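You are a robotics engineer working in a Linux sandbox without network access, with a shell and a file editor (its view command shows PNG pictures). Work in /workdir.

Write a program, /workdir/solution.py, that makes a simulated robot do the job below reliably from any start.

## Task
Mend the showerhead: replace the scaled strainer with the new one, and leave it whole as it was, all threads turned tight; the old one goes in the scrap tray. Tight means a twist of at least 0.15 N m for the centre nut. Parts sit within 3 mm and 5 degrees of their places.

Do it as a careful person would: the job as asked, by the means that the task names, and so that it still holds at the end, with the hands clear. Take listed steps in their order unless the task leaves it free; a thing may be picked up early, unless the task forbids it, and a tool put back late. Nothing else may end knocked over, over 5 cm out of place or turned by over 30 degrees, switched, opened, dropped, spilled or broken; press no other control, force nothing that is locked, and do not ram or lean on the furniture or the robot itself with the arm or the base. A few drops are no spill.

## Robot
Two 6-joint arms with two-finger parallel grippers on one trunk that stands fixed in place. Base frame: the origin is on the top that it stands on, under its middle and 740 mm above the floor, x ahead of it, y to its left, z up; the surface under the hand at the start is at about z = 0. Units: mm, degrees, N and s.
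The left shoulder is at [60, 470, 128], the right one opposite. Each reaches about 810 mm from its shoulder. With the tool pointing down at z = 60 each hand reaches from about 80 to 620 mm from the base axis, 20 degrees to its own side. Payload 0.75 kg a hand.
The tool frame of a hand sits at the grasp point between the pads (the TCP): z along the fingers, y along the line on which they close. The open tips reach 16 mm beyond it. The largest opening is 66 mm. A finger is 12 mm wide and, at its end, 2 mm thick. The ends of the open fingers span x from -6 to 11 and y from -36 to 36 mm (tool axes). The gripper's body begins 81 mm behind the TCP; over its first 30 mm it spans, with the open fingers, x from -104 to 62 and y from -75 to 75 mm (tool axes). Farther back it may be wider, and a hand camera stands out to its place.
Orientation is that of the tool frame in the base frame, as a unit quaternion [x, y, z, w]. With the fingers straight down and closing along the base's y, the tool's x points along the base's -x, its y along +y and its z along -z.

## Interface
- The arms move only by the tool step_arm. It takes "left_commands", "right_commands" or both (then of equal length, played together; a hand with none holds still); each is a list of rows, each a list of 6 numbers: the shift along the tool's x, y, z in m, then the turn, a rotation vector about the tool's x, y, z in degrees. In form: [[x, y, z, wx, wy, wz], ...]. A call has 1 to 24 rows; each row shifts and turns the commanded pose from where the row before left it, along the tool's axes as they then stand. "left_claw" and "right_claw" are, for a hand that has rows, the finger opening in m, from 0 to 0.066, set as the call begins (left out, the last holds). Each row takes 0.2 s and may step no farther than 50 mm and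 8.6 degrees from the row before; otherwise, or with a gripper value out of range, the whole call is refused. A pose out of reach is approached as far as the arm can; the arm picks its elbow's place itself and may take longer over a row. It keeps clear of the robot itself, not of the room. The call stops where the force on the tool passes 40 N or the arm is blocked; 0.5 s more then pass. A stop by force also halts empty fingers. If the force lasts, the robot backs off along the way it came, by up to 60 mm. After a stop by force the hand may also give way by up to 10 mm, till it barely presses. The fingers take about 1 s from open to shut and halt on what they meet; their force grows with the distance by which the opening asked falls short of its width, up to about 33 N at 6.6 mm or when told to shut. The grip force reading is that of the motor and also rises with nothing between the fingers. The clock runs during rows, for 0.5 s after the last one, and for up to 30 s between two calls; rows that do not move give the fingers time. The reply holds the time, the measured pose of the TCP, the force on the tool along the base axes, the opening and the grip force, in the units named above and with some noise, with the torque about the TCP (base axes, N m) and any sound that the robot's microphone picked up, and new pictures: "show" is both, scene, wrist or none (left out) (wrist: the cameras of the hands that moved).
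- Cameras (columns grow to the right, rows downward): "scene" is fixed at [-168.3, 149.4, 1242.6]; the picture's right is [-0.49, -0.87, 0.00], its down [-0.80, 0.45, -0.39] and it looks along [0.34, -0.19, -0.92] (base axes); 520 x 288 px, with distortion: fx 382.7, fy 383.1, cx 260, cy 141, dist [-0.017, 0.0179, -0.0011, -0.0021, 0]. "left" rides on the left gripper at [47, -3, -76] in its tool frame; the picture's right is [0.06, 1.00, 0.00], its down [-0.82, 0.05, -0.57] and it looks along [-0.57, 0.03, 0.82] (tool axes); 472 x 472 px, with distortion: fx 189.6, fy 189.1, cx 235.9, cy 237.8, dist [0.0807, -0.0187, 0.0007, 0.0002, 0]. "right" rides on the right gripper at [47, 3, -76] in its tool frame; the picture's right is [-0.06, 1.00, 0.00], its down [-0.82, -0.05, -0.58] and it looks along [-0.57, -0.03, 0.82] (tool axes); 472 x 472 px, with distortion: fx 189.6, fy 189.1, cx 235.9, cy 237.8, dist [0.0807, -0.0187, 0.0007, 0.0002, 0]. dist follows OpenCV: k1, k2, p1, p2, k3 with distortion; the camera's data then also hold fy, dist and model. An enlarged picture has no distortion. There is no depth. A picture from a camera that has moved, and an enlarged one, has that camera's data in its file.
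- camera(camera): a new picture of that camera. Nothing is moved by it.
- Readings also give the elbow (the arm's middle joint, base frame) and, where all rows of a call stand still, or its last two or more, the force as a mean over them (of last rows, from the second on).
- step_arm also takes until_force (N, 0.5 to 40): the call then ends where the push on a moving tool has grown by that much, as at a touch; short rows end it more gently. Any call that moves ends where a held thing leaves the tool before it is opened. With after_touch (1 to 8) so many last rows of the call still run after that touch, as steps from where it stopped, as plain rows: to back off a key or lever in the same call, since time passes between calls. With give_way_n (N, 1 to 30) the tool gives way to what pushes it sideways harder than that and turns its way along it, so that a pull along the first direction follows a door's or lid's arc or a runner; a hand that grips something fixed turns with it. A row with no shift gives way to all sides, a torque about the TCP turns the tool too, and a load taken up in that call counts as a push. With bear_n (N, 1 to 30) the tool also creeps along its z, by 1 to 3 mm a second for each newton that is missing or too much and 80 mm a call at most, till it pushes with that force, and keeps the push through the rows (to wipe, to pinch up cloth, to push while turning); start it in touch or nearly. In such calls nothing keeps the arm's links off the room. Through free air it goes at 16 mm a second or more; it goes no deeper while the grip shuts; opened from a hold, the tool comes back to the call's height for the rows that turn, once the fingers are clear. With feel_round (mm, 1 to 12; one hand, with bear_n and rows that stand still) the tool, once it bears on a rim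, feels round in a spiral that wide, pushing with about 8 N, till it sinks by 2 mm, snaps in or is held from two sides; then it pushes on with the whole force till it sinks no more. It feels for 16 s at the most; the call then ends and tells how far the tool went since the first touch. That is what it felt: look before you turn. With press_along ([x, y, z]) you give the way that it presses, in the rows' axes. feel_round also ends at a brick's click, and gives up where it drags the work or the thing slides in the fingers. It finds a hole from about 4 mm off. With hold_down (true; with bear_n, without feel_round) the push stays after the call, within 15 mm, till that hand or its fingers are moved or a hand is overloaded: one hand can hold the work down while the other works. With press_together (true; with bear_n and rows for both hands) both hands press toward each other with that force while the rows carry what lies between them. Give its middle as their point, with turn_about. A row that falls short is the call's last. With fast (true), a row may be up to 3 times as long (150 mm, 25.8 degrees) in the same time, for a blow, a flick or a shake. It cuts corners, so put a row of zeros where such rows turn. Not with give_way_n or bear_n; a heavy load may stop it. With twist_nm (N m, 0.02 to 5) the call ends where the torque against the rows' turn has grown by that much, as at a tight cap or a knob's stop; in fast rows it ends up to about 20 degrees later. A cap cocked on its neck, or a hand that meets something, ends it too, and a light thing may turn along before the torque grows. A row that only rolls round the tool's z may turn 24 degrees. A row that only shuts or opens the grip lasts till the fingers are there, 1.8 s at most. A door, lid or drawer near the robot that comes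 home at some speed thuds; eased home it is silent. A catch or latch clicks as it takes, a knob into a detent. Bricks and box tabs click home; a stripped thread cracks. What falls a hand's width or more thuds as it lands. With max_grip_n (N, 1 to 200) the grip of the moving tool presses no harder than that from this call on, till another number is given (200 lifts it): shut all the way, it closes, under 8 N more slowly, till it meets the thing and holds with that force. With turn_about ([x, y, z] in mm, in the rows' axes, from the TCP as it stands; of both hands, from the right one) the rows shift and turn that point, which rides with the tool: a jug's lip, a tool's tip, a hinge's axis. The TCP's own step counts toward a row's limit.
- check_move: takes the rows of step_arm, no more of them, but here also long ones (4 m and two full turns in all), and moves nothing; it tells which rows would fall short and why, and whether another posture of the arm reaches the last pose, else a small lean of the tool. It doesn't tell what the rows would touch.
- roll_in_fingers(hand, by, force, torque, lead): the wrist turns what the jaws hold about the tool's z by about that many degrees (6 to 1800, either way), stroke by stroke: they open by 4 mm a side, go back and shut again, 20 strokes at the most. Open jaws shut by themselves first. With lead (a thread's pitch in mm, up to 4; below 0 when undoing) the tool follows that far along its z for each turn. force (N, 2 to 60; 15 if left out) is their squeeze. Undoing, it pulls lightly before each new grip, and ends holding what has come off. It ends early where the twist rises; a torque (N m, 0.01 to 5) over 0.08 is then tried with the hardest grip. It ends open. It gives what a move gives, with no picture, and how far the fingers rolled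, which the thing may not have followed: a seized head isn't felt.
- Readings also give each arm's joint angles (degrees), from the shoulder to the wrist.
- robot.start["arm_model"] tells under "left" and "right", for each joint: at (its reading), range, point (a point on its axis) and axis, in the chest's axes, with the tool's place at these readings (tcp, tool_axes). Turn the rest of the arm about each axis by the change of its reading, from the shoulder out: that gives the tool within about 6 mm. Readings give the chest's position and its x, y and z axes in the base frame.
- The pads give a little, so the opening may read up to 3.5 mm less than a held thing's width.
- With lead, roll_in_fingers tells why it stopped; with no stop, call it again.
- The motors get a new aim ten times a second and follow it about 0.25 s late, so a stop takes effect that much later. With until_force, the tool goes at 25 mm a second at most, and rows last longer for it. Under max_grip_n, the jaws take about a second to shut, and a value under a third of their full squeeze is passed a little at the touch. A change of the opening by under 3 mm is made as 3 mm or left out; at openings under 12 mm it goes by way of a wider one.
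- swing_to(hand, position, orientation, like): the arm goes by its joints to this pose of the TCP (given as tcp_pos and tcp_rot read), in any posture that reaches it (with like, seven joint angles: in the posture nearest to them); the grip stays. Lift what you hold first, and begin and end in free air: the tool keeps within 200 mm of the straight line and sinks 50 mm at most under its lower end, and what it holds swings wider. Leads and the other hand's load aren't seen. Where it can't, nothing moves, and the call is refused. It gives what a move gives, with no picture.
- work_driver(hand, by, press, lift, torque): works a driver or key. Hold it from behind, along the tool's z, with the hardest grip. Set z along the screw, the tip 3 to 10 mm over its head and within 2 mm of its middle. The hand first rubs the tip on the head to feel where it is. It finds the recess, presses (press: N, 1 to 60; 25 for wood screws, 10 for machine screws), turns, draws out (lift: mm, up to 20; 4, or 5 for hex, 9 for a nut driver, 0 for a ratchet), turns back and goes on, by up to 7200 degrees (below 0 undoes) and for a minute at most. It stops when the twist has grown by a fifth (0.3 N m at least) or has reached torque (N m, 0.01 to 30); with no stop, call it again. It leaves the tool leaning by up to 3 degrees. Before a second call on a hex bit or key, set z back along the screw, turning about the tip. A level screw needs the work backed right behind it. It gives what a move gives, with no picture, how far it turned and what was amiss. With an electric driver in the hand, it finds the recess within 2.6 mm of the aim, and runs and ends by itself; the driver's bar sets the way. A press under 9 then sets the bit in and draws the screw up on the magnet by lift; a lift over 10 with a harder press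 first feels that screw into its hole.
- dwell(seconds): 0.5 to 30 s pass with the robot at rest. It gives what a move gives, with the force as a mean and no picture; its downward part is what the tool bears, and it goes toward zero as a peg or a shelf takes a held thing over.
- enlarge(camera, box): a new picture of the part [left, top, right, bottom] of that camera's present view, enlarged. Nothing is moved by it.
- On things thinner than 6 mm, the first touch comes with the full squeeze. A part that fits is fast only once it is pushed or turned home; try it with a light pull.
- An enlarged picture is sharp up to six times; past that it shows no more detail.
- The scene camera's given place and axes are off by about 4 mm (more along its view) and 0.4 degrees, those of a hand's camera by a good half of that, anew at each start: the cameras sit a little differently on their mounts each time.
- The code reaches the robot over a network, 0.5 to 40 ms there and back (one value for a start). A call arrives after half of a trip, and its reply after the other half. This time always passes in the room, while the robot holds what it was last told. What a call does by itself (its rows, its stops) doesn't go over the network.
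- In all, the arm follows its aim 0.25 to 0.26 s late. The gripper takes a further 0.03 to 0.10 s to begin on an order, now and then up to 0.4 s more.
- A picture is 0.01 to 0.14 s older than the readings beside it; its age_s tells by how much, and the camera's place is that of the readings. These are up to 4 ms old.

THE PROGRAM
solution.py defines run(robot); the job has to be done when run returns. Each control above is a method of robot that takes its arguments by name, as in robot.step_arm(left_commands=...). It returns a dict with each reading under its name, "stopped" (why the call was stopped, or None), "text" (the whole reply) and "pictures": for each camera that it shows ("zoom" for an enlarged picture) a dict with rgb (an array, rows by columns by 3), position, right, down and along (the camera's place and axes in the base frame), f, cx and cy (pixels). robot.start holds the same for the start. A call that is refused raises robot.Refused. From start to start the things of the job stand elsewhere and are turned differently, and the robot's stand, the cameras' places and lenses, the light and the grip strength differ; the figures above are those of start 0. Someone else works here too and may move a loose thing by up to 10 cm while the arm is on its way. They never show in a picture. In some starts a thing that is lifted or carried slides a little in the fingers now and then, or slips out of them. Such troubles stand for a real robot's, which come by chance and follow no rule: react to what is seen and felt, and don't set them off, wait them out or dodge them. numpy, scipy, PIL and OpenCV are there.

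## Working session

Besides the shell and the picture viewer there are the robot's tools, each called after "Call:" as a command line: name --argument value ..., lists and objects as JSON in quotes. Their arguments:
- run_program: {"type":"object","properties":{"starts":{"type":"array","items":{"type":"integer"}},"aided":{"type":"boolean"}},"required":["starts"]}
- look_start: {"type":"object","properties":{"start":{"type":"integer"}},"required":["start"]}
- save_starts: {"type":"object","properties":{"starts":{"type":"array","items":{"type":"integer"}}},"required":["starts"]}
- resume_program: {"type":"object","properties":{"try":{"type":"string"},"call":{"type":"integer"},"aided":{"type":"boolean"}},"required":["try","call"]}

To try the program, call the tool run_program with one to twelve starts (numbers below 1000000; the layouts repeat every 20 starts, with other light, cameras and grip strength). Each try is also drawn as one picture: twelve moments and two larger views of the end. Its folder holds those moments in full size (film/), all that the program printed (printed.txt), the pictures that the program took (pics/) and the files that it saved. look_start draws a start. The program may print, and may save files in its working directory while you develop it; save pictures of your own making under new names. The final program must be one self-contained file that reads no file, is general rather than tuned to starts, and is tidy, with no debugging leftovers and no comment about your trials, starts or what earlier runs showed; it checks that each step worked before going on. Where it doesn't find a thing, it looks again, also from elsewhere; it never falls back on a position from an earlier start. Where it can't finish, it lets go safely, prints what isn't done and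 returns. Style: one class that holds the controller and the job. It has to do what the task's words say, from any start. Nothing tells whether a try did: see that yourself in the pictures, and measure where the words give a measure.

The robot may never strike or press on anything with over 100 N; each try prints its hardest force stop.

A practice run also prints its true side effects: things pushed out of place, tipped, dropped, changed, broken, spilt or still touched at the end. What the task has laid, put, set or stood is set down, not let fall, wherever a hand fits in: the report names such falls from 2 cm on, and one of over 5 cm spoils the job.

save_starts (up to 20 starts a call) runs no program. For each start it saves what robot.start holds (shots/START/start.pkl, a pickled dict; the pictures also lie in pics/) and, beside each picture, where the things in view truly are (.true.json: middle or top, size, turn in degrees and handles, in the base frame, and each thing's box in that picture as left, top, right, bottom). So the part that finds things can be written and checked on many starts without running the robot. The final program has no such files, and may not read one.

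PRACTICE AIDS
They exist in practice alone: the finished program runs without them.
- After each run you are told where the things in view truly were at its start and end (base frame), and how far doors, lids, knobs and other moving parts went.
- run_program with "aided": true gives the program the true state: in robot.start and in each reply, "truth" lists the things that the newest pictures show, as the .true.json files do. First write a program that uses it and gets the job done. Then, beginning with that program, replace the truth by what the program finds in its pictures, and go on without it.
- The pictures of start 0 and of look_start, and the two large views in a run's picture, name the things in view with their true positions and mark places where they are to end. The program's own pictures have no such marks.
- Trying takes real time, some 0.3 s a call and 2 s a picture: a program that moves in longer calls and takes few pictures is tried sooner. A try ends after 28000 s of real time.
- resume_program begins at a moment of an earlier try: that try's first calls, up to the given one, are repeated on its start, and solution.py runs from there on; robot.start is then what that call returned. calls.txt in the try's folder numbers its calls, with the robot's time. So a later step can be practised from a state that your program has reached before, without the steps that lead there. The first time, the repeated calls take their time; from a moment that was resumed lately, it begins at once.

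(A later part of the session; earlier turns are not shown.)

Call:
run_program --starts '[0,1,2,3,5,6,9,10,14,17,18,19]' --aided true

```text
start 0: the program ran to its end; ended at 453 s after 278 calls; force stops 0; side effects: none; picture: runs/024_start0/film.png
truly, at the start (base frame, mm): new strainer middle [292.0, 85.0, 18.0], turned 152.0 degrees; spray plate middle [265.0, -40.0, 97.0], turned -90.0 degrees; centre nut middle [265.0, -40.0, 112.0], turned -90.0 degrees; scrap tray top [345.0, -240.0, 15.0], turned -90.0 degrees; scrap tray middle [345.0, -240.0, 24.0], turned -90.0 degrees; showerhead middle [265.0, -40.0, 63.0], turned -90.0 degrees; showerhead leaflet middle [539.0, -29.0, 133.0], turned -90.0 degrees; showerhead work board middle [275.0, -40.0, 6.0], turned -90.0 degrees
truly, at the end (base frame, mm): new strainer middle [292.0, 85.0, 18.0], turned 152.0 degrees; water spreader middle [187.0, -147.0, 18.0], turned -93.0 degrees; spray plate middle [230.0, -240.0, 18.0], turned -103.0 degrees; centre nut middle [159.0, -238.0, 20.0], turned 43.0 degrees; scaled strainer middle [265.0, -40.0, 70.0], turned -87.0 degrees; scrap tray top [345.0, -240.0, 15.0], turned -90.0 degrees; scrap tray middle [345.0, -240.0, 24.0], turned -90.0 degrees; showerhead middle [265.0, -40.0, 63.0], turned -90.0 degrees; showerhead leaflet middle [539.0, -29.0, 133.0], turned -90.0 degrees; showerhead work board middle [275.0, -40.0, 6.0], turned -90.0 degrees
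247 water spreader from [ -79. -106.  132.] to [ -75. -106.   18.] tilt 0 [11.0, 24.0]
273 scaled strainer from [  0.   0. 132.] to [ 3.  1. 70.] tilt 0 [63.0, 77.0]
   269 hold scaled strainer [ 2.3   0.   19.24] ([ 1.89 -0.02 19.32] [0. 0. 0.] 0.93)

start 1: the program ran to its end; ended at 467 s after 283 calls; force stops 0; side effects: none; picture: runs/024_start1/film.png
truly, at the start (base frame, mm): new strainer middle [344.0, 207.0, 18.0], turned -54.0 degrees; spray plate middle [315.0, 10.0, 97.0], turned -90.0 degrees; centre nut middle [315.0, 10.0, 112.0], turned -90.0 degrees; scrap tray top [395.0, -190.0, 15.0], turned -90.0 degrees; showerhead middle [315.0, 10.0, 63.0], turned -90.0 degrees; scrap tray middle [395.0, -190.0, 24.0], turned -90.0 degrees; showerhead work board middle [325.0, 10.0, 6.0], turned -90.0 degrees; showerhead leaflet middle [599.0, -3.0, 133.0], turned -89.0 degrees
truly, at the end (base frame, mm): new strainer middle [344.0, 207.0, 18.0], turned -54.0 degrees; water spreader middle [277.0, 138.0, 21.0], turned 118.0 degrees; spray plate middle [255.0, 128.0, 18.0], turned -83.0 degrees; centre nut middle [209.0, 214.0, 20.0], turned 51.0 degrees; scaled strainer middle [288.0, 12.0, 82.0], turned -71.0 degrees; scrap tray top [395.0, -190.0, 15.0], turned -90.0 degrees; showerhead middle [318.0, 14.0, 63.0], turned -85.0 degrees; showerhead work board middle [325.0, 10.0, 6.0], turned -90.0 degrees; scrap tray middle [395.0, -190.0, 24.0], turned -90.0 degrees; showerhead leaflet middle [599.0, -3.0, 133.0], turned -89.0 degrees
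218 spray plate from [-65. 114. 130.] to [-65. 110.  18.] tilt 0 [11.0, 25.0]
241 water spreader from [-17.  68. 129.] to [-43. 120.  21.] tilt 178 [12.0, 30.0]
271 scaled strainer from [-28.  14. 130.] to [-32.  -5.  82.] tilt 90 [57.0, 107.0]
   266 hold scaled strainer [ 3.99  0.   21.67] ([ 3.6  -0.07 21.33] [0. 0. 0.] 0.89)

start 2: the program ran to its end; ended at 430 s after 259 calls; force stops 0; side effects: none; picture: runs/024_start2/film.png
truly, at the start (base frame, mm): new strainer middle [344.0, 132.0, 18.0], turned -56.0 degrees; spray plate middle [265.0, -40.0, 97.0], turned -90.0 degrees; centre nut middle [265.0, -40.0, 112.0], turned -90.0 degrees; scrap tray top [345.0, -240.0, 15.0], turned -90.0 degrees; showerhead middle [265.0, -40.0, 63.0], turned -90.0 degrees; showerhead leaflet middle [547.0, 11.0, 133.0], turned -92.0 degrees; scrap tray middle [345.0, -240.0, 24.0], turned -90.0 degrees; showerhead work board middle [275.0, -40.0, 6.0], turned -90.0 degrees
truly, at the end (base frame, mm): new strainer middle [344.0, 132.0, 18.0], turned -56.0 degrees; water spreader middle [265.0, -40.0, 84.0], turned -91.0 degrees; spray plate middle [226.0, -210.0, 18.0], turned -98.0 degrees; centre nut middle [162.0, -240.0, 20.0], turned 44.0 degrees; scrap tray top [345.0, -240.0, 15.0], turned -90.0 degrees; scrap tray middle [345.0, -240.0, 24.0], turned -90.0 degrees; showerhead middle [265.0, -40.0, 63.0], turned -90.0 degrees; showerhead work board middle [275.0, -40.0, 6.0], turned -90.0 degrees; showerhead leaflet middle [547.0, 11.0, 133.0], turned -92.0 degrees
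254 water spreader from [ -1.  -1. 131.] to [ 5.  0. 84.] tilt 0 [77.0, 90.0]
   250 hold water spreader [ 2.38 -0.   21.63] ([ 2.06  0.5  21.31] [ 0.04  0.3  -1.34] 0.54)

start 3: the program ran to its end; ended at 404 s after 248 calls; force stops 0; side effects: none; picture: runs/024_start3/film.png
truly, at the start (base frame, mm): new strainer middle [321.0, 81.0, 18.0], turned 136.0 degrees; spray plate middle [315.0, -40.0, 97.0], turned -90.0 degrees; centre nut middle [315.0, -40.0, 112.0], turned -90.0 degrees; scrap tray top [395.0, -240.0, 15.0], turned -90.0 degrees; showerhead middle [315.0, -40.0, 63.0], turned -90.0 degrees; scrap tray middle [395.0, -240.0, 24.0], turned -90.0 degrees; showerhead work board middle [325.0, -40.0, 6.0], turned -90.0 degrees; showerhead leaflet middle [600.0, -71.0, 133.0], turned -91.0 degrees
truly, at the end (base frame, mm): new strainer middle [321.0, 81.0, 18.0], turned 137.0 degrees; water spreader middle [348.0, -77.0, 101.0], turned -98.0 degrees; spray plate middle [284.0, -161.0, 18.0], turned 79.0 degrees; centre nut middle [215.0, -236.0, 20.0], turned 33.0 degrees; scaled strainer middle [316.0, -42.0, 70.0], turned -93.0 degrees; scrap tray top [395.0, -240.0, 15.0], turned -90.0 degrees; showerhead middle [317.0, -42.0, 63.0], turned -93.0 degrees; scrap tray middle [395.0, -240.0, 24.0], turned -90.0 degrees; showerhead work board middle [325.0, -40.0, 6.0], turned -90.0 degrees; showerhead leaflet middle [600.0, -71.0, 133.0], turned -91.0 degrees
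207 spray plate from [ -3. -10. 132.] to [ -27. -124.   18.] tilt 180 [11.0, 25.0]
237 water spreader from [ 31. -36. 132.] to [ 37. -40. 101.] tilt 0 [94.0, 107.0]
   232 hold water spreader [ 2.47  0.   20.8 ] ([ 1.9   0.45 20.72] [-0.54  0.82 -5.69] 0.50)

start 5: the program ran to its end; ended at 420 s after 263 calls; force stops 0; side effects: wj strainer old was dropped, not set down; picture: runs/024_start5/film.png
truly, at the start (base frame, mm): new strainer middle [346.0, 156.0, 18.0], turned -145.0 degrees; spray plate middle [315.0, -90.0, 97.0], turned -90.0 degrees; centre nut middle [315.0, -90.0, 112.0], turned -90.0 degrees; scrap tray top [395.0, -290.0, 15.0], turned -90.0 degrees; showerhead middle [315.0, -90.0, 63.0], turned -90.0 degrees; scrap tray middle [395.0, -290.0, 24.0], turned -90.0 degrees; showerhead work board middle [325.0, -90.0, 6.0], turned -90.0 degrees; showerhead leaflet middle [597.0, -85.0, 133.0], turned -91.0 degrees
truly, at the end (base frame, mm): new strainer middle [346.0, 156.0, 18.0], turned -145.0 degrees; water spreader middle [235.0, -197.0, 18.0], turned -2.0 degrees; spray plate middle [283.0, -289.0, 18.0], turned -107.0 degrees; centre nut middle [211.0, -289.0, 20.0], turned 26.0 degrees; scaled strainer middle [436.0, -145.0, 30.0], turned 14.0 degrees; scrap tray top [395.0, -290.0, 15.0], turned -90.0 degrees; scrap tray middle [395.0, -290.0, 24.0], turned -90.0 degrees; showerhead leaflet middle [597.0, -85.0, 133.0], turned -91.0 degrees; showerhead middle [315.0, -91.0, 63.0], turned -90.0 degrees; showerhead work board middle [325.0, -90.0, 6.0], turned -90.0 degrees; iron middle [880.0, -250.0, 215.0], turned 90.0 degrees; iron heat dial middle [880.0, -235.0, 218.0], turned to 0.0 degrees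 (shut 0.0, open 270.0)
truly, parts that move: iron heat dial turns from 0 (shut) to 270 (open) degrees: 0 at the start, 0 to 0 on the way, 0 at the end
223 water spreader from [-40. -54. 132.] to [ -81. -108.   18.] tilt 180 [11.0, 24.0]
252 scaled strainer from [ -2. -66. 135.] to [120. -56.  30.] tilt 90 [5.0, 55.0]
  # 250 {'heard': 'thud'}

start 6: the program ran to its end; ended at 452 s after 275 calls; force stops 0; side effects: none; picture: runs/024_start6/film.png
truly, at the start (base frame, mm): new strainer middle [384.0, 199.0, 18.0], turned -81.0 degrees; spray plate middle [265.0, -40.0, 97.0], turned -90.0 degrees; centre nut middle [265.0, -40.0, 112.0], turned -90.0 degrees; scrap tray top [345.0, -240.0, 15.0], turned -90.0 degrees; scrap tray middle [345.0, -240.0, 24.0], turned -90.0 degrees; showerhead middle [265.0, -40.0, 63.0], turned -90.0 degrees; showerhead work board middle [275.0, -40.0, 6.0], turned -90.0 degrees; showerhead leaflet middle [540.0, -56.0, 133.0], turned -89.0 degrees
truly, at the end (base frame, mm): new strainer middle [384.0, 199.0, 18.0], turned -80.0 degrees; water spreader middle [219.0, -273.0, 18.0], turned -105.0 degrees; spray plate middle [197.0, -176.0, 18.0], turned -120.0 degrees; centre nut middle [165.0, -241.0, 20.0], turned 40.0 degrees; scaled strainer middle [265.0, -41.0, 70.0], turned -75.0 degrees; scrap tray top [345.0, -240.0, 15.0], turned -90.0 degrees; scrap tray middle [345.0, -240.0, 24.0], turned -90.0 degrees; showerhead middle [265.0, -41.0, 63.0], turned -90.0 degrees; showerhead leaflet middle [540.0, -56.0, 133.0], turned -89.0 degrees; showerhead work board middle [275.0, -40.0, 6.0], turned -90.0 degrees
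270 scaled strainer from [ -1.  -1. 122.] to [ 3. -3. 70.] tilt 0 [63.0, 77.0]
   266 hold scaled strainer [ 3.28  0.   19.63] ([ 3.22  0.09 19.99] [0. 0. 0.] 0.86)

start 9: the program ran to its end; ended at 451 s after 275 calls; force stops 0; side effects: none; picture: runs/024_start9/film.png
truly, at the start (base frame, mm): new strainer middle [293.0, 343.0, 18.0], turned -33.0 degrees; spray plate middle [215.0, 60.0, 97.0], turned -90.0 degrees; centre nut middle [215.0, 60.0, 112.0], turned -90.0 degrees; scrap tray top [295.0, -140.0, 15.0], turned -90.0 degrees; showerhead middle [215.0, 60.0, 63.0], turned -90.0 degrees; showerhead work board middle [225.0, 60.0, 6.0], turned -90.0 degrees; scrap tray middle [295.0, -140.0, 24.0], turned -90.0 degrees; showerhead leaflet middle [503.0, 139.0, 133.0], turned -91.0 degrees
truly, at the end (base frame, mm): new strainer middle [293.0, 343.0, 18.0], turned -33.0 degrees; water spreader middle [254.0, 154.0, 20.0], turned -103.0 degrees; spray plate middle [204.0, 193.0, 18.0], turned -91.0 degrees; centre nut middle [127.0, 255.0, 20.0], turned -52.0 degrees; scaled strainer middle [215.0, 61.0, 70.0], turned -74.0 degrees; scrap tray top [295.0, -140.0, 15.0], turned -90.0 degrees; showerhead leaflet middle [503.0, 139.0, 133.0], turned -91.0 degrees; showerhead middle [215.0, 60.0, 63.0], turned -90.0 degrees; showerhead work board middle [225.0, 60.0, 6.0], turned -90.0 degrees; scrap tray middle [295.0, -140.0, 24.0], turned -90.0 degrees
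222 spray plate from [-12. 133. 130.] to [-17. 133.  18.] tilt 0 [11.0, 25.0]
245 water spreader from [ 35.  85. 134.] to [34. 93. 20.] tilt 3 [10.0, 29.0]
270 scaled strainer from [ -1.   2. 131.] to [-5.  1. 70.] tilt 0 [63.0, 77.0]
   266 hold scaled strainer [ 2.63  0.   20.96] ([ 3.03 -0.35 20.72] [0. 0. 0.] 0.90)

start 10: the program ran to its end; ended at 350 s after 211 calls; force stops 0; side effects: none; picture: runs/024_start10/film.png
truly, at the start (base frame, mm): new strainer middle [413.0, 215.0, 18.0], turned 99.0 degrees; spray plate middle [315.0, 60.0, 97.0], turned -90.0 degrees; centre nut middle [315.0, 60.0, 112.0], turned -90.0 degrees; scrap tray top [395.0, -140.0, 15.0], turned -90.0 degrees; showerhead middle [315.0, 60.0, 63.0], turned -90.0 degrees; scrap tray middle [395.0, -140.0, 24.0], turned -90.0 degrees; showerhead work board middle [325.0, 60.0, 6.0], turned -90.0 degrees; showerhead leaflet middle [587.0, 42.0, 133.0], turned -90.0 degrees
truly, at the end (base frame, mm): new strainer middle [413.0, 215.0, 18.0], turned 99.0 degrees; water spreader middle [316.0, 65.0, 84.0], turned -85.0 degrees; spray plate middle [302.0, 113.0, 101.0], turned -83.0 degrees; centre nut middle [212.0, 261.0, 20.0], turned 56.0 degrees; scrap tray top [395.0, -140.0, 15.0], turned -90.0 degrees; showerhead middle [316.0, 65.0, 63.0], turned -85.0 degrees; showerhead work board middle [325.0, 60.0, 6.0], turned -90.0 degrees; scrap tray middle [395.0, -140.0, 24.0], turned -90.0 degrees; showerhead leaflet middle [587.0, 42.0, 133.0], turned -90.0 degrees
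199 spray plate from [ -7.  22. 130.] to [-16.  46. 101.] tilt 8 [87.0, 116.0]
   194 hold spray plate [ 2.65  0.   21.06] ([ 2.99  0.13 21.  ] [0.35 0.17 6.99] 0.68)

start 14: the program ran to its end; ended at 295 s after 175 calls; force stops 0; side effects: none; picture: runs/024_start14/film.png
truly, at the start (base frame, mm): new strainer middle [492.0, 150.0, 18.0], turned -160.0 degrees; spray plate middle [365.0, 110.0, 97.0], turned -90.0 degrees; centre nut middle [365.0, 110.0, 112.0], turned -90.0 degrees; scrap tray top [445.0, -90.0, 15.0], turned -90.0 degrees; showerhead middle [365.0, 110.0, 63.0], turned -90.0 degrees; scrap tray middle [445.0, -90.0, 24.0], turned -90.0 degrees; showerhead work board middle [375.0, 110.0, 6.0], turned -90.0 degrees; showerhead leaflet middle [647.0, 122.0, 133.0], turned -91.0 degrees
truly, at the end (base frame, mm): new strainer middle [492.0, 150.0, 18.0], turned -160.0 degrees; spray plate middle [365.0, 110.0, 97.0], turned -90.0 degrees; centre nut middle [365.0, 110.0, 118.0], turned 172.0 degrees; scrap tray top [445.0, -90.0, 15.0], turned -90.0 degrees; showerhead middle [365.0, 110.0, 63.0], turned -90.0 degrees; showerhead work board middle [375.0, 110.0, 6.0], turned -90.0 degrees; showerhead leaflet middle [647.0, 122.0, 133.0], turned -91.0 degrees; scrap tray middle [445.0, -90.0, 24.0], turned -90.0 degrees
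170 centre nut from [ -1.   0. 132.] to [ -6.  -2. 118.] tilt 0 [110.0, 127.0]
   166 head <[370.68 111.69  90.19] [-0.1  0.1  0.2] 0.61>

start 17: the program ran to its end; ended at 462 s after 291 calls; force stops 0; side effects: wj strainer old was dropped, not set down; picture: runs/024_start17/film.png
truly, at the start (base frame, mm): new strainer middle [308.0, 227.0, 18.0], turned -94.0 degrees; spray plate middle [365.0, 110.0, 97.0], turned -90.0 degrees; centre nut middle [365.0, 110.0, 112.0], turned -90.0 degrees; scrap tray top [445.0, -90.0, 15.0], turned -90.0 degrees; showerhead middle [365.0, 110.0, 63.0], turned -90.0 degrees; scrap tray middle [445.0, -90.0, 24.0], turned -90.0 degrees; showerhead work board middle [375.0, 110.0, 6.0], turned -90.0 degrees; showerhead leaflet middle [650.0, 104.0, 133.0], turned -89.0 degrees
truly, at the end (base frame, mm): new strainer middle [308.0, 227.0, 18.0], turned -94.0 degrees; water spreader middle [264.0, 28.0, 18.0], turned -86.0 degrees; spray plate middle [403.0, 186.0, 54.0], turned -66.0 degrees; centre nut middle [261.0, 313.0, 20.0], turned 56.0 degrees; scaled strainer middle [283.0, 222.0, 28.0], turned -80.0 degrees; scrap tray top [445.0, -90.0, 15.0], turned -90.0 degrees; showerhead middle [365.0, 111.0, 63.0], turned -89.0 degrees; showerhead work board middle [375.0, 110.0, 6.0], turned -90.0 degrees; scrap tray middle [445.0, -90.0, 24.0], turned -90.0 degrees; showerhead leaflet middle [650.0, 104.0, 133.0], turned -89.0 degrees
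225 spray plate from [ 19.  39. 130.] to [40. 77. 54.] tilt 57 [-6.0, 113.0]
257 water spreader from [-102.  -82.  132.] to [-100.  -81.   18.] tilt 0 [11.0, 24.0]
280 scaled strainer from [-74. 112. 135.] to [-80. 113.  28.] tilt 39 [11.0, 46.0]
  # 278 {'heard': 'thud'}

start 18: the program ran to its end; ended at 310 s after 192 calls; force stops 0; side effects: none; picture: runs/024_start18/film.png
truly, at the start (base frame, mm): new strainer middle [417.0, 332.0, 18.0], turned 38.0 degrees; spray plate middle [265.0, 60.0, 97.0], turned -90.0 degrees; centre nut middle [265.0, 60.0, 112.0], turned -90.0 degrees; scrap tray top [345.0, -140.0, 15.0], turned -90.0 degrees; showerhead middle [265.0, 60.0, 63.0], turned -90.0 degrees; showerhead work board middle [275.0, 60.0, 6.0], turned -90.0 degrees; scrap tray middle [345.0, -140.0, 24.0], turned -90.0 degrees; showerhead leaflet middle [549.0, 77.0, 133.0], turned -89.0 degrees
truly, at the end (base frame, mm): new strainer middle [417.0, 332.0, 18.0], turned 38.0 degrees; spray plate middle [265.0, 60.0, 98.0], turned -90.0 degrees; centre nut middle [240.0, 97.0, 101.0], turned -102.0 degrees; scrap tray top [345.0, -140.0, 15.0], turned -90.0 degrees; showerhead middle [265.0, 60.0, 63.0], turned -90.0 degrees; showerhead work board middle [275.0, 60.0, 6.0], turned -90.0 degrees; scrap tray middle [345.0, -140.0, 24.0], turned -90.0 degrees; showerhead leaflet middle [549.0, 77.0, 133.0], turned -89.0 degrees
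180 centre nut from [-11.  19. 134.] to [-24.  37. 101.] tilt 159 [86.0, 116.0]
   175 head <[264.16  60.06  90.2 ] [-0.  -0.2  1.2] 0.61>

start 19: the program ran to its end; ended at 408 s after 263 calls; force stops 0; side effects: none; picture: runs/024_start19/film.png
truly, at the start (base frame, mm): new strainer middle [378.0, 190.0, 18.0], turned 93.0 degrees; spray plate middle [365.0, -40.0, 97.0], turned -90.0 degrees; centre nut middle [365.0, -40.0, 112.0], turned -90.0 degrees; scrap tray top [445.0, -240.0, 15.0], turned -90.0 degrees; showerhead middle [365.0, -40.0, 63.0], turned -90.0 degrees; scrap tray middle [445.0, -240.0, 24.0], turned -90.0 degrees; showerhead work board middle [375.0, -40.0, 6.0], turned -90.0 degrees; showerhead leaflet middle [645.0, -40.0, 133.0], turned -90.0 degrees
truly, at the end (base frame, mm): new strainer middle [378.0, 190.0, 18.0], turned 93.0 degrees; water spreader middle [283.0, -145.0, 18.0], turned -94.0 degrees; spray plate middle [333.0, -228.0, 18.0], turned -104.0 degrees; centre nut middle [261.0, -235.0, 20.0], turned 26.0 degrees; scaled strainer middle [365.0, -41.0, 70.0], turned -75.0 degrees; scrap tray top [445.0, -240.0, 15.0], turned -90.0 degrees; scrap tray middle [445.0, -240.0, 24.0], turned -90.0 degrees; showerhead middle [366.0, -42.0, 63.0], turned -91.0 degrees; showerhead work board middle [375.0, -40.0, 6.0], turned -90.0 degrees; showerhead leaflet middle [645.0, -40.0, 133.0], turned -90.0 degrees
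236 water spreader from [ -82. -105.  131.] to [ -79. -108.   18.] tilt 0 [11.0, 24.0]
258 scaled strainer from [ -1.  -1. 133.] to [ 3. -4. 70.] tilt 0 [63.0, 77.0]
   254 hold scaled strainer [ 2.07 -0.   18.19] ([ 2.24  0.05 18.28] [0. 0. 0.] 0.91)
```

```bash
cd /workdir && python3 mk.py jall.py && wc -l p_*.py dev.py jall.py && cat mk.py jall.py dev.py && cat p_head.py p_motion.py
```

```text
   57 p_circ.py
  193 p_find.py
  238 p_hand.py
  124 p_head.py
  211 p_job.py
  310 p_motion.py
   79 p_vis0.py
  173 p_vision.py
   59 dev.py
    1 jall.py
 1445 total
import sys,pickle,base64,glob
# mk.py job.py [rundir call]
s=''.join(open(f).read() for f in open('parts.txt').read().split())+open('dev.py').read()+open(sys.argv[1]).read()
if len(sys.argv)>2:
    L=pickle.load(open(sorted(glob.glob('runs/'+sys.argv[2]+'*'))[-1]+'/log.pkl','rb')); s=s.replace('STATE=None','STATE=%r'%base64.b64encode(L[int(sys.argv[3])][3]))
open('solution.py','w').write(s)
def job(b): b.mend()

import pickle, contextlib, traceback, base64, sys
np.set_printoptions(suppress=True,precision=2,linewidth=200)
STATE=None
def fmt(x):
    if isinstance(x,SimpleNamespace): return '<%s %s %.2f>'%(x.place,turn_of(x.axes).round(1) if tilt(x.axes)>0 else '',x.share)
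    if isinstance(x,float): return '%.2f'%x
    if isinstance(x,tuple): return '('+' '.join(map(fmt,x))+')'
    return str(x)
class Dev(ShowerheadMender):
    def __init__(s,robot):
        s.log=[]
        if STATE:
            s.__dict__.update(pickle.loads(base64.b64decode(STATE))); s.robot=robot; s.state=robot.start
            s.board=grid(np.array([300,0,BOARD]),100,4.0); s.bare=np.unpackbits(s.bare)[:201*201].reshape(201,201)>0 if hasattr(s,'bare') else np.zeros((201,201),bool)
            for a in (s.left,s.right): a.lens.rgb=np.zeros((472,472,3),np.uint8)
            for p,z in zip(s.parts,PARTS.values()): vars(p).update(z)
        else: super().__init__(robot)
        s.note('start',{},robot.start)
    def debug(s,*a): print('  ',len(s.log)-1,*map(fmt,a))
    def note(s,n,k,r):
        r=dict(r); r['pictures']={c:{**p,'rgb':cv2.imencode('.jpg',p['rgb'],[1,95,cv2.IMWRITE_JPEG_SAMPLING_FACTOR,cv2.IMWRITE_JPEG_SAMPLING_FACTOR_444])[1]} for c,p in (r.get('pictures') or {}).items()}
        keep=[a.lens.rgb for a in (s.left,s.right)]
        s.left.lens.rgb=s.right.lens.rgb=None
        s.log.append((n,k,r,pickle.dumps({k:np.packbits(v) if k=='bare' else v for k,v in s.__dict__.items() if k not in('log','robot','state','board')})))
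        s.left.lens.rgb,s.right.lens.rgb=keep
    def call(s,n,**k):
        r=super().call(n,**k); s.note(n,k,r)
        x={k:v for k,v in r.items() if not k.startswith(('left_','right_','chest','stopped in')) and 'allow' not in k and k not in('truth','text','time','pictures') and v}
        if x: print('  #',len(s.log)-1,x)
        return r
    def attempt(s,step,*a):
        print('==',len(s.log)-1,'t',s.state['time'],step.__name__,*[x.name for x in a])
        def wrapped(*a):
            try: step(*a)
            except RuntimeError as e:
                where=' '.join(f.name for f in traceback.extract_tb(e.__traceback__)[1:]); print('!!',len(s.log)-1,where); print(len(s.log)-1,where,':',e,file=REAL); raise
        return super().attempt(wrapped,*a)
    def let_go(s):
        try: super().let_go()
        except RuntimeError as e:
            where=' '.join(f.name for f in traceback.extract_tb(e.__traceback__)[1:]); print('!!',len(s.log)-1,where); print(len(s.log)-1,where,':',e,file=REAL); raise
    def say(s,a,tag=''):
        p,M=s.pose(a); h=a.name
        print(len(s.log)-1,tag,'p',p.round(1),'tilt',np.degrees(M[:2,2]).round(1),'yaw %.1f'%heading(M),'lag',np.degrees(a.aim-s.joints(a)).round(1),'F',s.state[h+'_force'],s.state[h+'_ft_torque'][2],'gap',s.gap(a))
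    def tr(s,*names):
        for _,_,r,_ in s.log[::-1]:
            if r.get('truth'):
                for t in r['truth']:
                    if 'centre' in t and (any(n in t['name'] for n in names) or not names): print('    ',t['name'],t['centre'],t['size'],t['yaw'],t['tilt'],t['foot_top_z'])
                return
def run(robot):
    global REAL
    b=Dev(robot); REAL=sys.stdout
    with open('out.txt','w') as f, contextlib.redirect_stdout(f):
        try: job(b)
        except Exception: traceback.print_exc(file=f)
        finally: pickle.dump(b.log,open('log.pkl','wb'))
    print(open('out.txt').read().splitlines()[-1][:200])
"""Mend a showerhead: take it apart, swap the strainer, and put it together again.

Lengths are in mm and angles in degrees, but joint angles in radians. The place of a part is
the middle of its underside. A hold is the pose of a part in the frame of the tool that has it.
"""
from types import SimpleNamespace

import cv2
import numpy as np
from scipy import ndimage, signal
from scipy.optimize import least_squares
from scipy.spatial import cKDTree
from scipy.spatial.transform import Rotation

UP = np.array([0.0, 0.0, 1.0])


def turn(degrees):
    """The rotation matrix of a rotation vector."""
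    return Rotation.from_rotvec(degrees, degrees=True).as_matrix()


def turn_of(matrix):
    """The rotation vector of a rotation matrix."""
    return Rotation.from_matrix(matrix).as_rotvec(degrees=True)


def norm(vectors):
    return np.linalg.norm(vectors, axis=-1)


def apart(one, other):
    """The distance between points as seen from above."""
    return norm((one - other)[..., :2])


def wrap(angle, period=360.0):
    return (angle + period / 2) % period - period / 2


def level(point, z):
    return np.array([point[0], point[1], z], float)


def pointing_down(yaw, lean=0.0):
    """Tool axes with the fingers down and the camera facing along the heading yaw."""
    return turn(UP * yaw) @ turn([0, -lean, 0]) @ np.diag([-1.0, 1.0, -1.0])


def heading(axes):
    return np.degrees(np.arctan2(-axes[0, 1], axes[1, 1]))


def tilt(axes):
    return np.degrees(np.arcsin(min(norm(axes[:2, 2]), 1.0)))


def ring(radius, count):
    angles = 2 * np.pi * np.arange(count) / count
    return radius * np.c_[np.sin(angles), -np.cos(angles), np.zeros(count)]


def grid(centre, count, pitch):
    """A level square of points, count steps to each side of the centre."""
    steps = pitch * np.arange(-count, count + 1)
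    return centre + np.stack(np.meshgrid(steps, steps, [0], indexing="ij"), -1)[:, :, 0]


# The robot: its moving joints, their dead bands, their sag for each mm of lever, and, in tool axes,
# the middle of the pads and sections through a gripper.
JOINTS = [0, 1, 3, 4, 5, 6]
PLAY = np.radians([0.15, 0.47, 0.25, 0.2, 0.22, 0.18])
SAG = np.radians([0, 1.29, 0.42, 0, 0, 0]) / 500
PAD = 11.0
GRIPPER = np.array([
    [x, y, z] for low, high, half, z in [(-4, 10, 31, 10), (-16, 18, 44, -28), (-27, 27, 53, -55),
                                         (-27, 27, 77, -78), (36, 62, 13, -74), (-120, -65, 30, -93)]
    for x in np.linspace(low, high, 5) for y in np.linspace(-half, half, 9)])

# Heights in the base frame.
BOARD, TRAY_FLOOR, TRAY_RIM = 11.0, 15.0, 36.0
BOWL_RIM, THREAD_START, STUD_TOP, TRAVEL = 94.0, 110.0, 115.0, 153.0

# The centre nut: lead per turn, wrist stroke, the twist that it gets in N m, radius and height of its dome's edge.
LEAD, STROKE, TIGHT, DOME = 1.0, 270.0, 0.28, (12.4, 14.0)

# The parts. seat: height of the underside in the showerhead. circles: round edges, as radius and
# height. holes: drilled pattern, which repeats after the angle period. tint: a colour that the top
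# must have, as radius, weights on the logarithms of red, green and blue, and least value.
# pads: height of the grip. width: finger gap when held. bias: place along the tool's x.
STRAINER = dict(seat=63.0, radius=20.0, holes=None, pads=9.5, width=38.9, opening=55, force=18, bias=3.0)
DISC = dict(pads=10.5, width=21.7, opening=42, force=25, bias=3.0)
PARTS = dict(
    nut=dict(name="centre nut", seat=104.0, radius=14.0, circles=[(12.8, 14)], holes=None,
             tint=(7, [1, 0, -1], -0.15), pads=7.5, width=25.0, opening=42, force=25, bias=0.8),
    plate=dict(DISC, name="spray plate", seat=90.0, radius=48.0, circles=[(47.8, 3), (12, 14), (3.5, 14)],
               holes=np.vstack([ring(19, 12), ring(27, 18), ring(35, 24), ring(43, 30)]) + 3 * UP,
               hole=0.9, period=60, tint=(31, [1, 0, -1], -0.2)),
    spreader=dict(DISC, name="water spreader", seat=77.0, radius=40.0, circles=[(39.9, 3), (12, 13), (3.5, 13)],
                  holes=np.vstack([ring(20.95, 12), ring(32.9, 12)]) + 3 * UP,
                  hole=1.9, period=30, tint=(27, [-1, 0, 1], 0.15)),
    old=dict(STRAINER, name="scaled strainer", circles=[(19.8, 13.5), (3.5, 14)], tint=(12, [1, 0, -1], 0.17)),
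    new=dict(STRAINER, name="new strainer", circles=[(17, 14), (19.6, 13.5), (7, 14), (3.5, 14)],
             tint=(5.3, [-0.5, 1, -0.5], 0.12)))


class ShowerheadMender:
    """The controller of both arms, their eyes, and the job."""

    def __init__(self, robot):
        self.robot = robot
        self.state = robot.start
        self.left, self.right = self.make_arm("left", 1), self.make_arm("right", -1)
        self.main, self.helper = self.right, self.left
        self.parts = [SimpleNamespace(**sizes, place=None, axes=np.eye(3), yaw=None, spot=None, fitted=key != "new")
                      for key, sizes in PARTS.items()]
        self.nut, self.plate, self.spreader, self.old, self.new = self.parts
        self.head = self.tray = None
        self.board = grid(np.array([300, 0, BOARD]), 100, 4.0)
        self.bare = np.zeros(self.board.shape[:2], bool)
        self.far_edge = 0.0
        self.nut_height = self.nut.seat
        self.idle_torques = []

    # ------------------------------------------------------------------ kinematics

    def make_arm(self, name, side):
        model = self.state["arm_model"][name]
        chest = np.array(self.state["chest position"])
        axes = np.array(model["axis"])[JOINTS]
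        arm = SimpleNamespace(
            name=name, side=side, home=np.radians(model["at"])[JOINTS],
            points=np.array(model["point"])[JOINTS] + chest, axes=axes / norm(axes)[:, None],
            limits=np.radians(model["range"])[JOINTS], tcp=np.array(model["tcp"]) + chest,
            tool=turn(turn_of(np.array(model["tool_axes"]).T)),
            offsets=np.zeros(6), mount=np.zeros(6), part=None, hold=None)
        arm.aim = self.joints(arm)
        arm.lens = self.in_tool(arm, self.make_view(self.state["pictures"][name]))
        return arm

    @staticmethod
    def forward(arm, joints):
        """Tool position, tool axes and Jacobian at these joint angles."""
        axes, shift, lines, points = np.eye(3), np.zeros(3), [], []
        turns = turn(arm.axes * np.degrees(joints - arm.home)[:, None])
        for axis, point, joint_turn in zip(arm.axes, arm.points, turns):
            lines.append(axes @ axis)
            points.append(axes @ point + shift)
            shift = shift + axes @ (point - joint_turn @ point)
            axes = axes @ joint_turn
        tcp, lines = axes @ arm.tcp + shift, np.array(lines)
        return tcp, axes @ arm.tool, np.vstack([np.cross(lines, tcp - np.array(points)).T, lines.T])

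    def inverse(self, arm, position, axes, seed):
        """The joint readings that truly put the tool at this pose; None if out of reach."""
        joints = np.array(seed, float)
        for _ in range(40):
            tcp, tool, jacobian = self.forward(arm, joints + arm.offsets)
            error = np.r_[position - tcp, np.radians(turn_of(axes @ tool.T))]
            if np.abs(error).max() < 1e-3:
                joints[5] = wrap(joints[5], 2 * np.pi)
                room = np.minimum(joints - arm.limits[:, 0], arm.limits[:, 1] - joints)
                return joints if np.all(room > np.radians([3, 3, 10, 3, 3, 3])) else None
            step = np.linalg.lstsq(jacobian, error, rcond=None)[0]
            joints += step * min(1.0, 0.3 / np.abs(step).max())
        return None

    def posture(self, arm, position, axes):
        """The joint readings for a pose, in the posture that the arm started in; None if out of reach."""
        seed = arm.home.copy()
        seed[5] = arm.side * np.radians(wrap(heading(axes) - self.bearing(arm, position)))
        return self.inverse(arm, position, axes, seed)

    def reaches(self, arm, position, axes):
        return self.posture(arm, position, axes) is not None

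    def joints(self, arm):
        """The joint readings, refined by the tool's pose reading."""
        joints = np.radians(self.state[arm.name + "_joint angles"])[JOINTS]
        tcp, tool, jacobian = self.forward(arm, joints)
        axes = Rotation.from_quat(self.state[arm.name + "_tcp_rot"]).as_matrix()
        error = np.r_[self.state[arm.name + "_tcp_pos"] - tcp, np.radians(turn_of(axes @ tool.T))]
        weights = np.repeat([1 / 150, 0.7], 3)
        system = np.vstack([jacobian * weights[:, None], np.eye(6)])
        return joints + np.linalg.lstsq(system, np.r_[error * weights, np.zeros(6)], rcond=None)[0]

    def pose(self, arm):
        """Where the tool truly is, as far as the calibration tells."""
        return self.forward(arm, self.joints(arm) + arm.offsets)[:2]

    def gap(self, arm):
        return self.state[arm.name + "_finger_gap"]

    @staticmethod
    def bearing(arm, point):
        """The heading from the shoulder to a point: the middle of the wrist's range there."""
        way = point - arm.points[0]
        return np.degrees(np.arctan2(way[1], way[0]))

    @staticmethod
    def inward(arm, point):
        return level(arm.points[0] - point, 0) / apart(arm.points[0], point)

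    # ------------------------------------------------------------------ motion

    def call(self, control, **arguments):
        try:
            reply = getattr(self.robot, control)(**arguments)
        except self.robot.Refused as refusal:
            raise RuntimeError(f"the robot refused: {refusal}") from refusal
        if "left_tcp_pos" in reply:
            self.state = reply
        return reply

    def command_for(self, arm, joints):
        """The pose to ask for, so that the arm sags to these joint angles under its weight."""
        return self.forward(arm, joints + SAG * self.forward(arm, joints)[2][2])

    def play(self, arm, joints):
        """How far the joints trail their commands by friction, which grows with their load."""
        return PLAY - 0.5 * SAG * self.forward(arm, joints)[2][2]

    def drive(self, arm, path, claw=None, **options):
        """Lead the command through these joint angles. False if the call was stopped."""
        if claw is not None:
            options[arm.name + "_claw"] = claw / 1000
        for first in range(0, len(path), 24):
            rows = options[arm.name + "_commands"] = []
            tcp, tool, _ = self.command_for(arm, arm.aim)
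            for joints in path[first:first + 24]:
                position, axes, jacobian = self.command_for(arm, joints)
                # The robot takes rows to 0.1 mm and 0.01 degrees; the rest is carried over.
                shift, spin = np.round(tool.T @ (position - tcp), 1), np.round(turn_of(tool.T @ axes), 2)
                tcp, tool = tcp + tool @ shift, tool @ turn(spin)
                rows.append(np.r_[shift / 1000, spin].tolist())
            reply = self.call("step_arm", **options)
            rest = np.r_[tcp - position, np.radians(turn_of(tool @ axes.T))]
            arm.aim = joints + np.linalg.lstsq(jacobian, rest, rcond=None)[0]
            if reply["stopped"] or "out of reach" in reply["text"]:
                arm.aim = self.joints(arm)
                return False
        return True

    def follow(self, arm, commands, **options):
        """Drive the arm and let it come to rest; a stop is a mishap."""
        if not self.drive(arm, commands + commands[-1:], **options):
            raise RuntimeError(self.state["stopped"] or f"the {arm.name} hand fell short")

    def glide(self, arm, path, **options):
        """Take the joints through these angles, leading each moving joint by its dead band."""
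        lead, play, commands = np.zeros(6), self.play(arm, path[-1]), []
        for before, after in zip(path, path[1:]):
            former, lead = lead, np.clip(lead + np.degrees(after - before) / 0.04, -1, 1)
            if not commands or np.sum(lead * former < 0) > 2:
                commands.append(before + 0.7 * lead * play)
            commands.append(after + lead * play)
        self.follow(arm, commands, **options)

    @staticmethod
    def between(start, end, degrees):
        """Joint angles from one posture to another, in steps of this size at most."""
        return list(np.linspace(start, end, int(np.degrees(norm(end - start)) / degrees) + 2))

    def plan(self, arm, position, axes, step):
        """Joint angles along the straight way to a pose; None if it is out of reach."""
        tcp, tool = self.pose(arm)
        middle = self.bearing(arm, tcp)
        start = middle + wrap(heading(tool) - middle)
        middle = self.bearing(arm, position)
        spin = middle + wrap(heading(axes) - middle) - start
        lean = turn_of(turn(-UP * spin) @ axes @ tool.T)
        count = int(max(norm(position - tcp) / step, abs(spin) / 6.5 + norm(lean) / 4.5, 1)) + 1
        path = [self.joints(arm)]
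        for share in np.arange(1, count + 1) / count:
            path.append(self.inverse(arm, tcp + share * (position - tcp),
                                     turn(UP * spin * share) @ turn(lean * share) @ tool, path[-1]))
            if path[-1] is None:
                return None
        return path

    def move(self, arm, position, axes=None, step=22.0, **options):
        """Go straight to a pose or, high up and near the end of the reach, joint by joint."""
        tcp, tool = self.pose(arm)
        axes = tool if axes is None else axes
        path = self.plan(arm, position, axes, step)
        if path is None and min(tcp[2], position[2]) > TRAVEL - 10 and self.reaches(arm, position, axes):
            path = self.between(self.joints(arm), self.posture(arm, position, axes), 3.0)
        if path is None:
            raise RuntimeError(f"the {arm.name} hand cannot reach {np.round(position)}")
        self.glide(arm, path, **options)

    def slope(self, arm, joints):
        """The joint changes that lower the pads by 1 mm with every joint on the move, so that none sticks."""
        _, tool, jacobian = self.forward(arm, joints + arm.offsets)
        levers = jacobian[:3] + np.cross(jacobian[3:].T, tool[:, 2] * PAD).T
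        change = np.array([140 / norm(levers[:, 0]), 0.55, 1.1, 0, 0, 0.6])
        change[3:5] = np.linalg.solve(levers[:2, 3:5], -levers[:2] @ change)
        return change / -(levers[2] @ change)

    def sink(self, arm, depth):
        """Lower the pads by a few mm in one step, or raise them."""
        joints = self.joints(arm)
        change = depth * self.slope(arm, joints)
        self.follow(arm, [joints + change + np.sign(change) * self.play(arm, joints)])

    def settle(self, arm, place, axes, offset, across, height=1.2):
        """In free air, bring a point of the tool down on a place, over and over till it is as near as asked."""
        target = self.inverse(arm, place - axes @ offset, axes, self.joints(arm))
        if target is None:
            raise RuntimeError(f"the {arm.name} hand cannot reach {np.round(place)}")
        slope = self.slope(arm, target)
        for done in range(14):
            way_down = [target - above * slope for above in (18, 8, 0)]
            self.glide(arm, self.between(self.joints(arm), way_down[0], 5.0) + way_down)
            tcp, tool = self.pose(arm)
            error = place - tcp - tool @ offset
            self.debug("settle", done, error, turn_of(axes @ tool.T))
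            if done > 1 and norm(error) > 6:
                break
            arm.aim -= 0.3 * (target - self.joints(arm))
            slack = max(1.0, done / 8)
            if norm(error[:2]) < across * slack and abs(error[2]) < height * slack:
                return
        raise RuntimeError(f"the {arm.name} hand does not get to {np.round(place)}")

    def overhead(self, arm, position, axes):
        """The point for travelling over a position, drawn in a little where the arm is too short."""
        point = level(position, max(position[2], TRAVEL))
        for drawn in np.outer(range(0, 21, 4), self.inward(arm, point)):
            if self.reaches(arm, point + drawn, axes):
                return point + drawn
        return point

    def rise(self, arm):
        """Go straight up, clear of everything on the board."""
        tcp, tool = self.pose(arm)
        if tcp[2] < TRAVEL - 5:
            self.move(arm, self.overhead(arm, tcp, tool), step=12.0)

    def withdraw(self, arm):
        """Take a hand out of the way, to its own side."""
        rest = level(arm.points[0] + [190, -40 * arm.side, 0], 260)
        if apart(self.pose(arm)[0], rest) > 30:
            self.rise(arm)
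            self.move(arm, rest, pointing_down(self.bearing(arm, rest)), step=30.0)

    def travel(self, arm, position, axes, **options):
        """Go up, across and down to a pose, with the other hand out of the way."""
        self.withdraw(self.left if arm is self.right else self.right)
        tcp, tool = self.pose(arm)
        if apart(position, tcp) > 6 or norm(turn_of(axes @ tool.T)) > 5:
            self.rise(arm)
            if position[2] < TRAVEL - 5:
                self.move(arm, self.overhead(arm, position, axes), axes, **options)
        self.move(arm, position, axes, step=22.0 if position[2] > TRAVEL - 5 else 12.0, **options)

    def relax(self, arm):
        """Make the arm neither push nor pull."""
        self.drive(arm, [self.joints(arm)])

    def jaws(self, arm, opening, **options):
        self.drive(arm, [arm.aim] * 2, claw=opening, **options)

    def twist(self, arm, degrees, rise=0.0, pace=20.0, **options):
        """Roll the wrist, anticlockwise from above, while the command rises by so much."""
        count = int(abs(degrees) / pace) + 1
        change = np.zeros(6)
        change[1] = rise / self.forward(arm, arm.aim)[2][2, 1]
        start = arm.aim + change
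        change = np.radians([0, 0, 0, 0, 0, arm.side * degrees])
        return self.drive(arm, [start + change * i / count for i in range(count + 1)], **options)

    # ------------------------------------------------------------------ cameras

    @staticmethod
    def make_view(picture):
        axes = np.array([picture["right"], picture["down"], picture["along"]]).T
        return SimpleNamespace(
            rgb=picture["rgb"], position=np.array(picture["position"], float), axes=turn(turn_of(axes)),
            focal=np.array([picture["f"], picture.get("fy", picture["f"])]),
            centre=np.array([picture["cx"], picture["cy"]]),
            dist=np.array(picture.get("dist", np.zeros(5)), float))

    @staticmethod
    def placed(view, position, axes):
        return SimpleNamespace(**{**vars(view), "position": position, "axes": axes})

    def in_tool(self, arm, view):
        """A hand camera's view, from the frame of the readings into the tool's."""
        tcp, tool, _ = self.forward(arm, self.joints(arm))
        return self.placed(view, tool.T @ (view.position - tcp), tool.T @ view.axes)

    def in_room(self, arm, view):
        """A hand camera's view, from the tool's frame into the calibrated base frame."""
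        tcp, tool = self.pose(arm)
        return self.placed(view, tcp + tool @ (view.position + arm.mount[:3]),
                           tool @ turn(arm.mount[3:]) @ view.axes)

    @staticmethod
    def project(view, points):
        local = (points - view.position) @ view.axes
        depth = np.maximum(local[..., 2], 1.0)
        x, y = local[..., 0] / depth, local[..., 1] / depth
        k1, k2, p1, p2, _ = view.dist
        square = np.minimum(x * x + y * y, 3.5)
        gain = 1 + k1 * square + k2 * square ** 2
        return view.centre + view.focal * np.stack([
            x * gain + 2 * p1 * x * y + p2 * (square + 2 * x * x),
            y * gain + 2 * p2 * x * y + p1 * (square + 2 * y * y)], -1)

    @staticmethod
    def on_plane(view, pixels, z):
        """Where the rays through these pixels meet the level z."""
        plain = (np.reshape(pixels, (-1, 1, 2)) - view.centre) / view.focal
        plain = cv2.undistortPoints(plain, np.eye(3), view.dist).reshape(-1, 2)
        rays = np.c_[plain, np.ones(len(plain))] @ view.axes.T
        return view.position + rays * ((z - view.position[2]) / np.minimum(rays[:, 2], -1e-6))[:, None]

    def picture(self, arm):
        reply = self.call("camera", camera=arm.name)
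        return self.in_room(arm, self.in_tool(arm, self.make_view(reply["pictures"][arm.name])))

    def look(self, arm, point, radius):
        """An enlarged picture, by this hand's camera, of a ball round the point."""
        lens = self.in_room(arm, arm.lens)
        size = lens.rgb.shape[0]
        rim = ring(radius, 16)
        pixels = self.project(lens, point + np.vstack([rim + UP * radius / 3, rim - UP * radius / 3]))
        low, high = np.clip([pixels.min(0), pixels.max(0)], 0, size)
        width = int(np.clip((high - low).max(), size / 6, size - 2))
        corner = np.clip((low + high - width) / 2, 0, size - width).astype(int)
        reply = self.call("enlarge", camera=arm.name, box=np.r_[corner, corner + width].tolist())
        return self.in_room(arm, self.in_tool(arm, self.make_view(reply["pictures"]["zoom"])))
```

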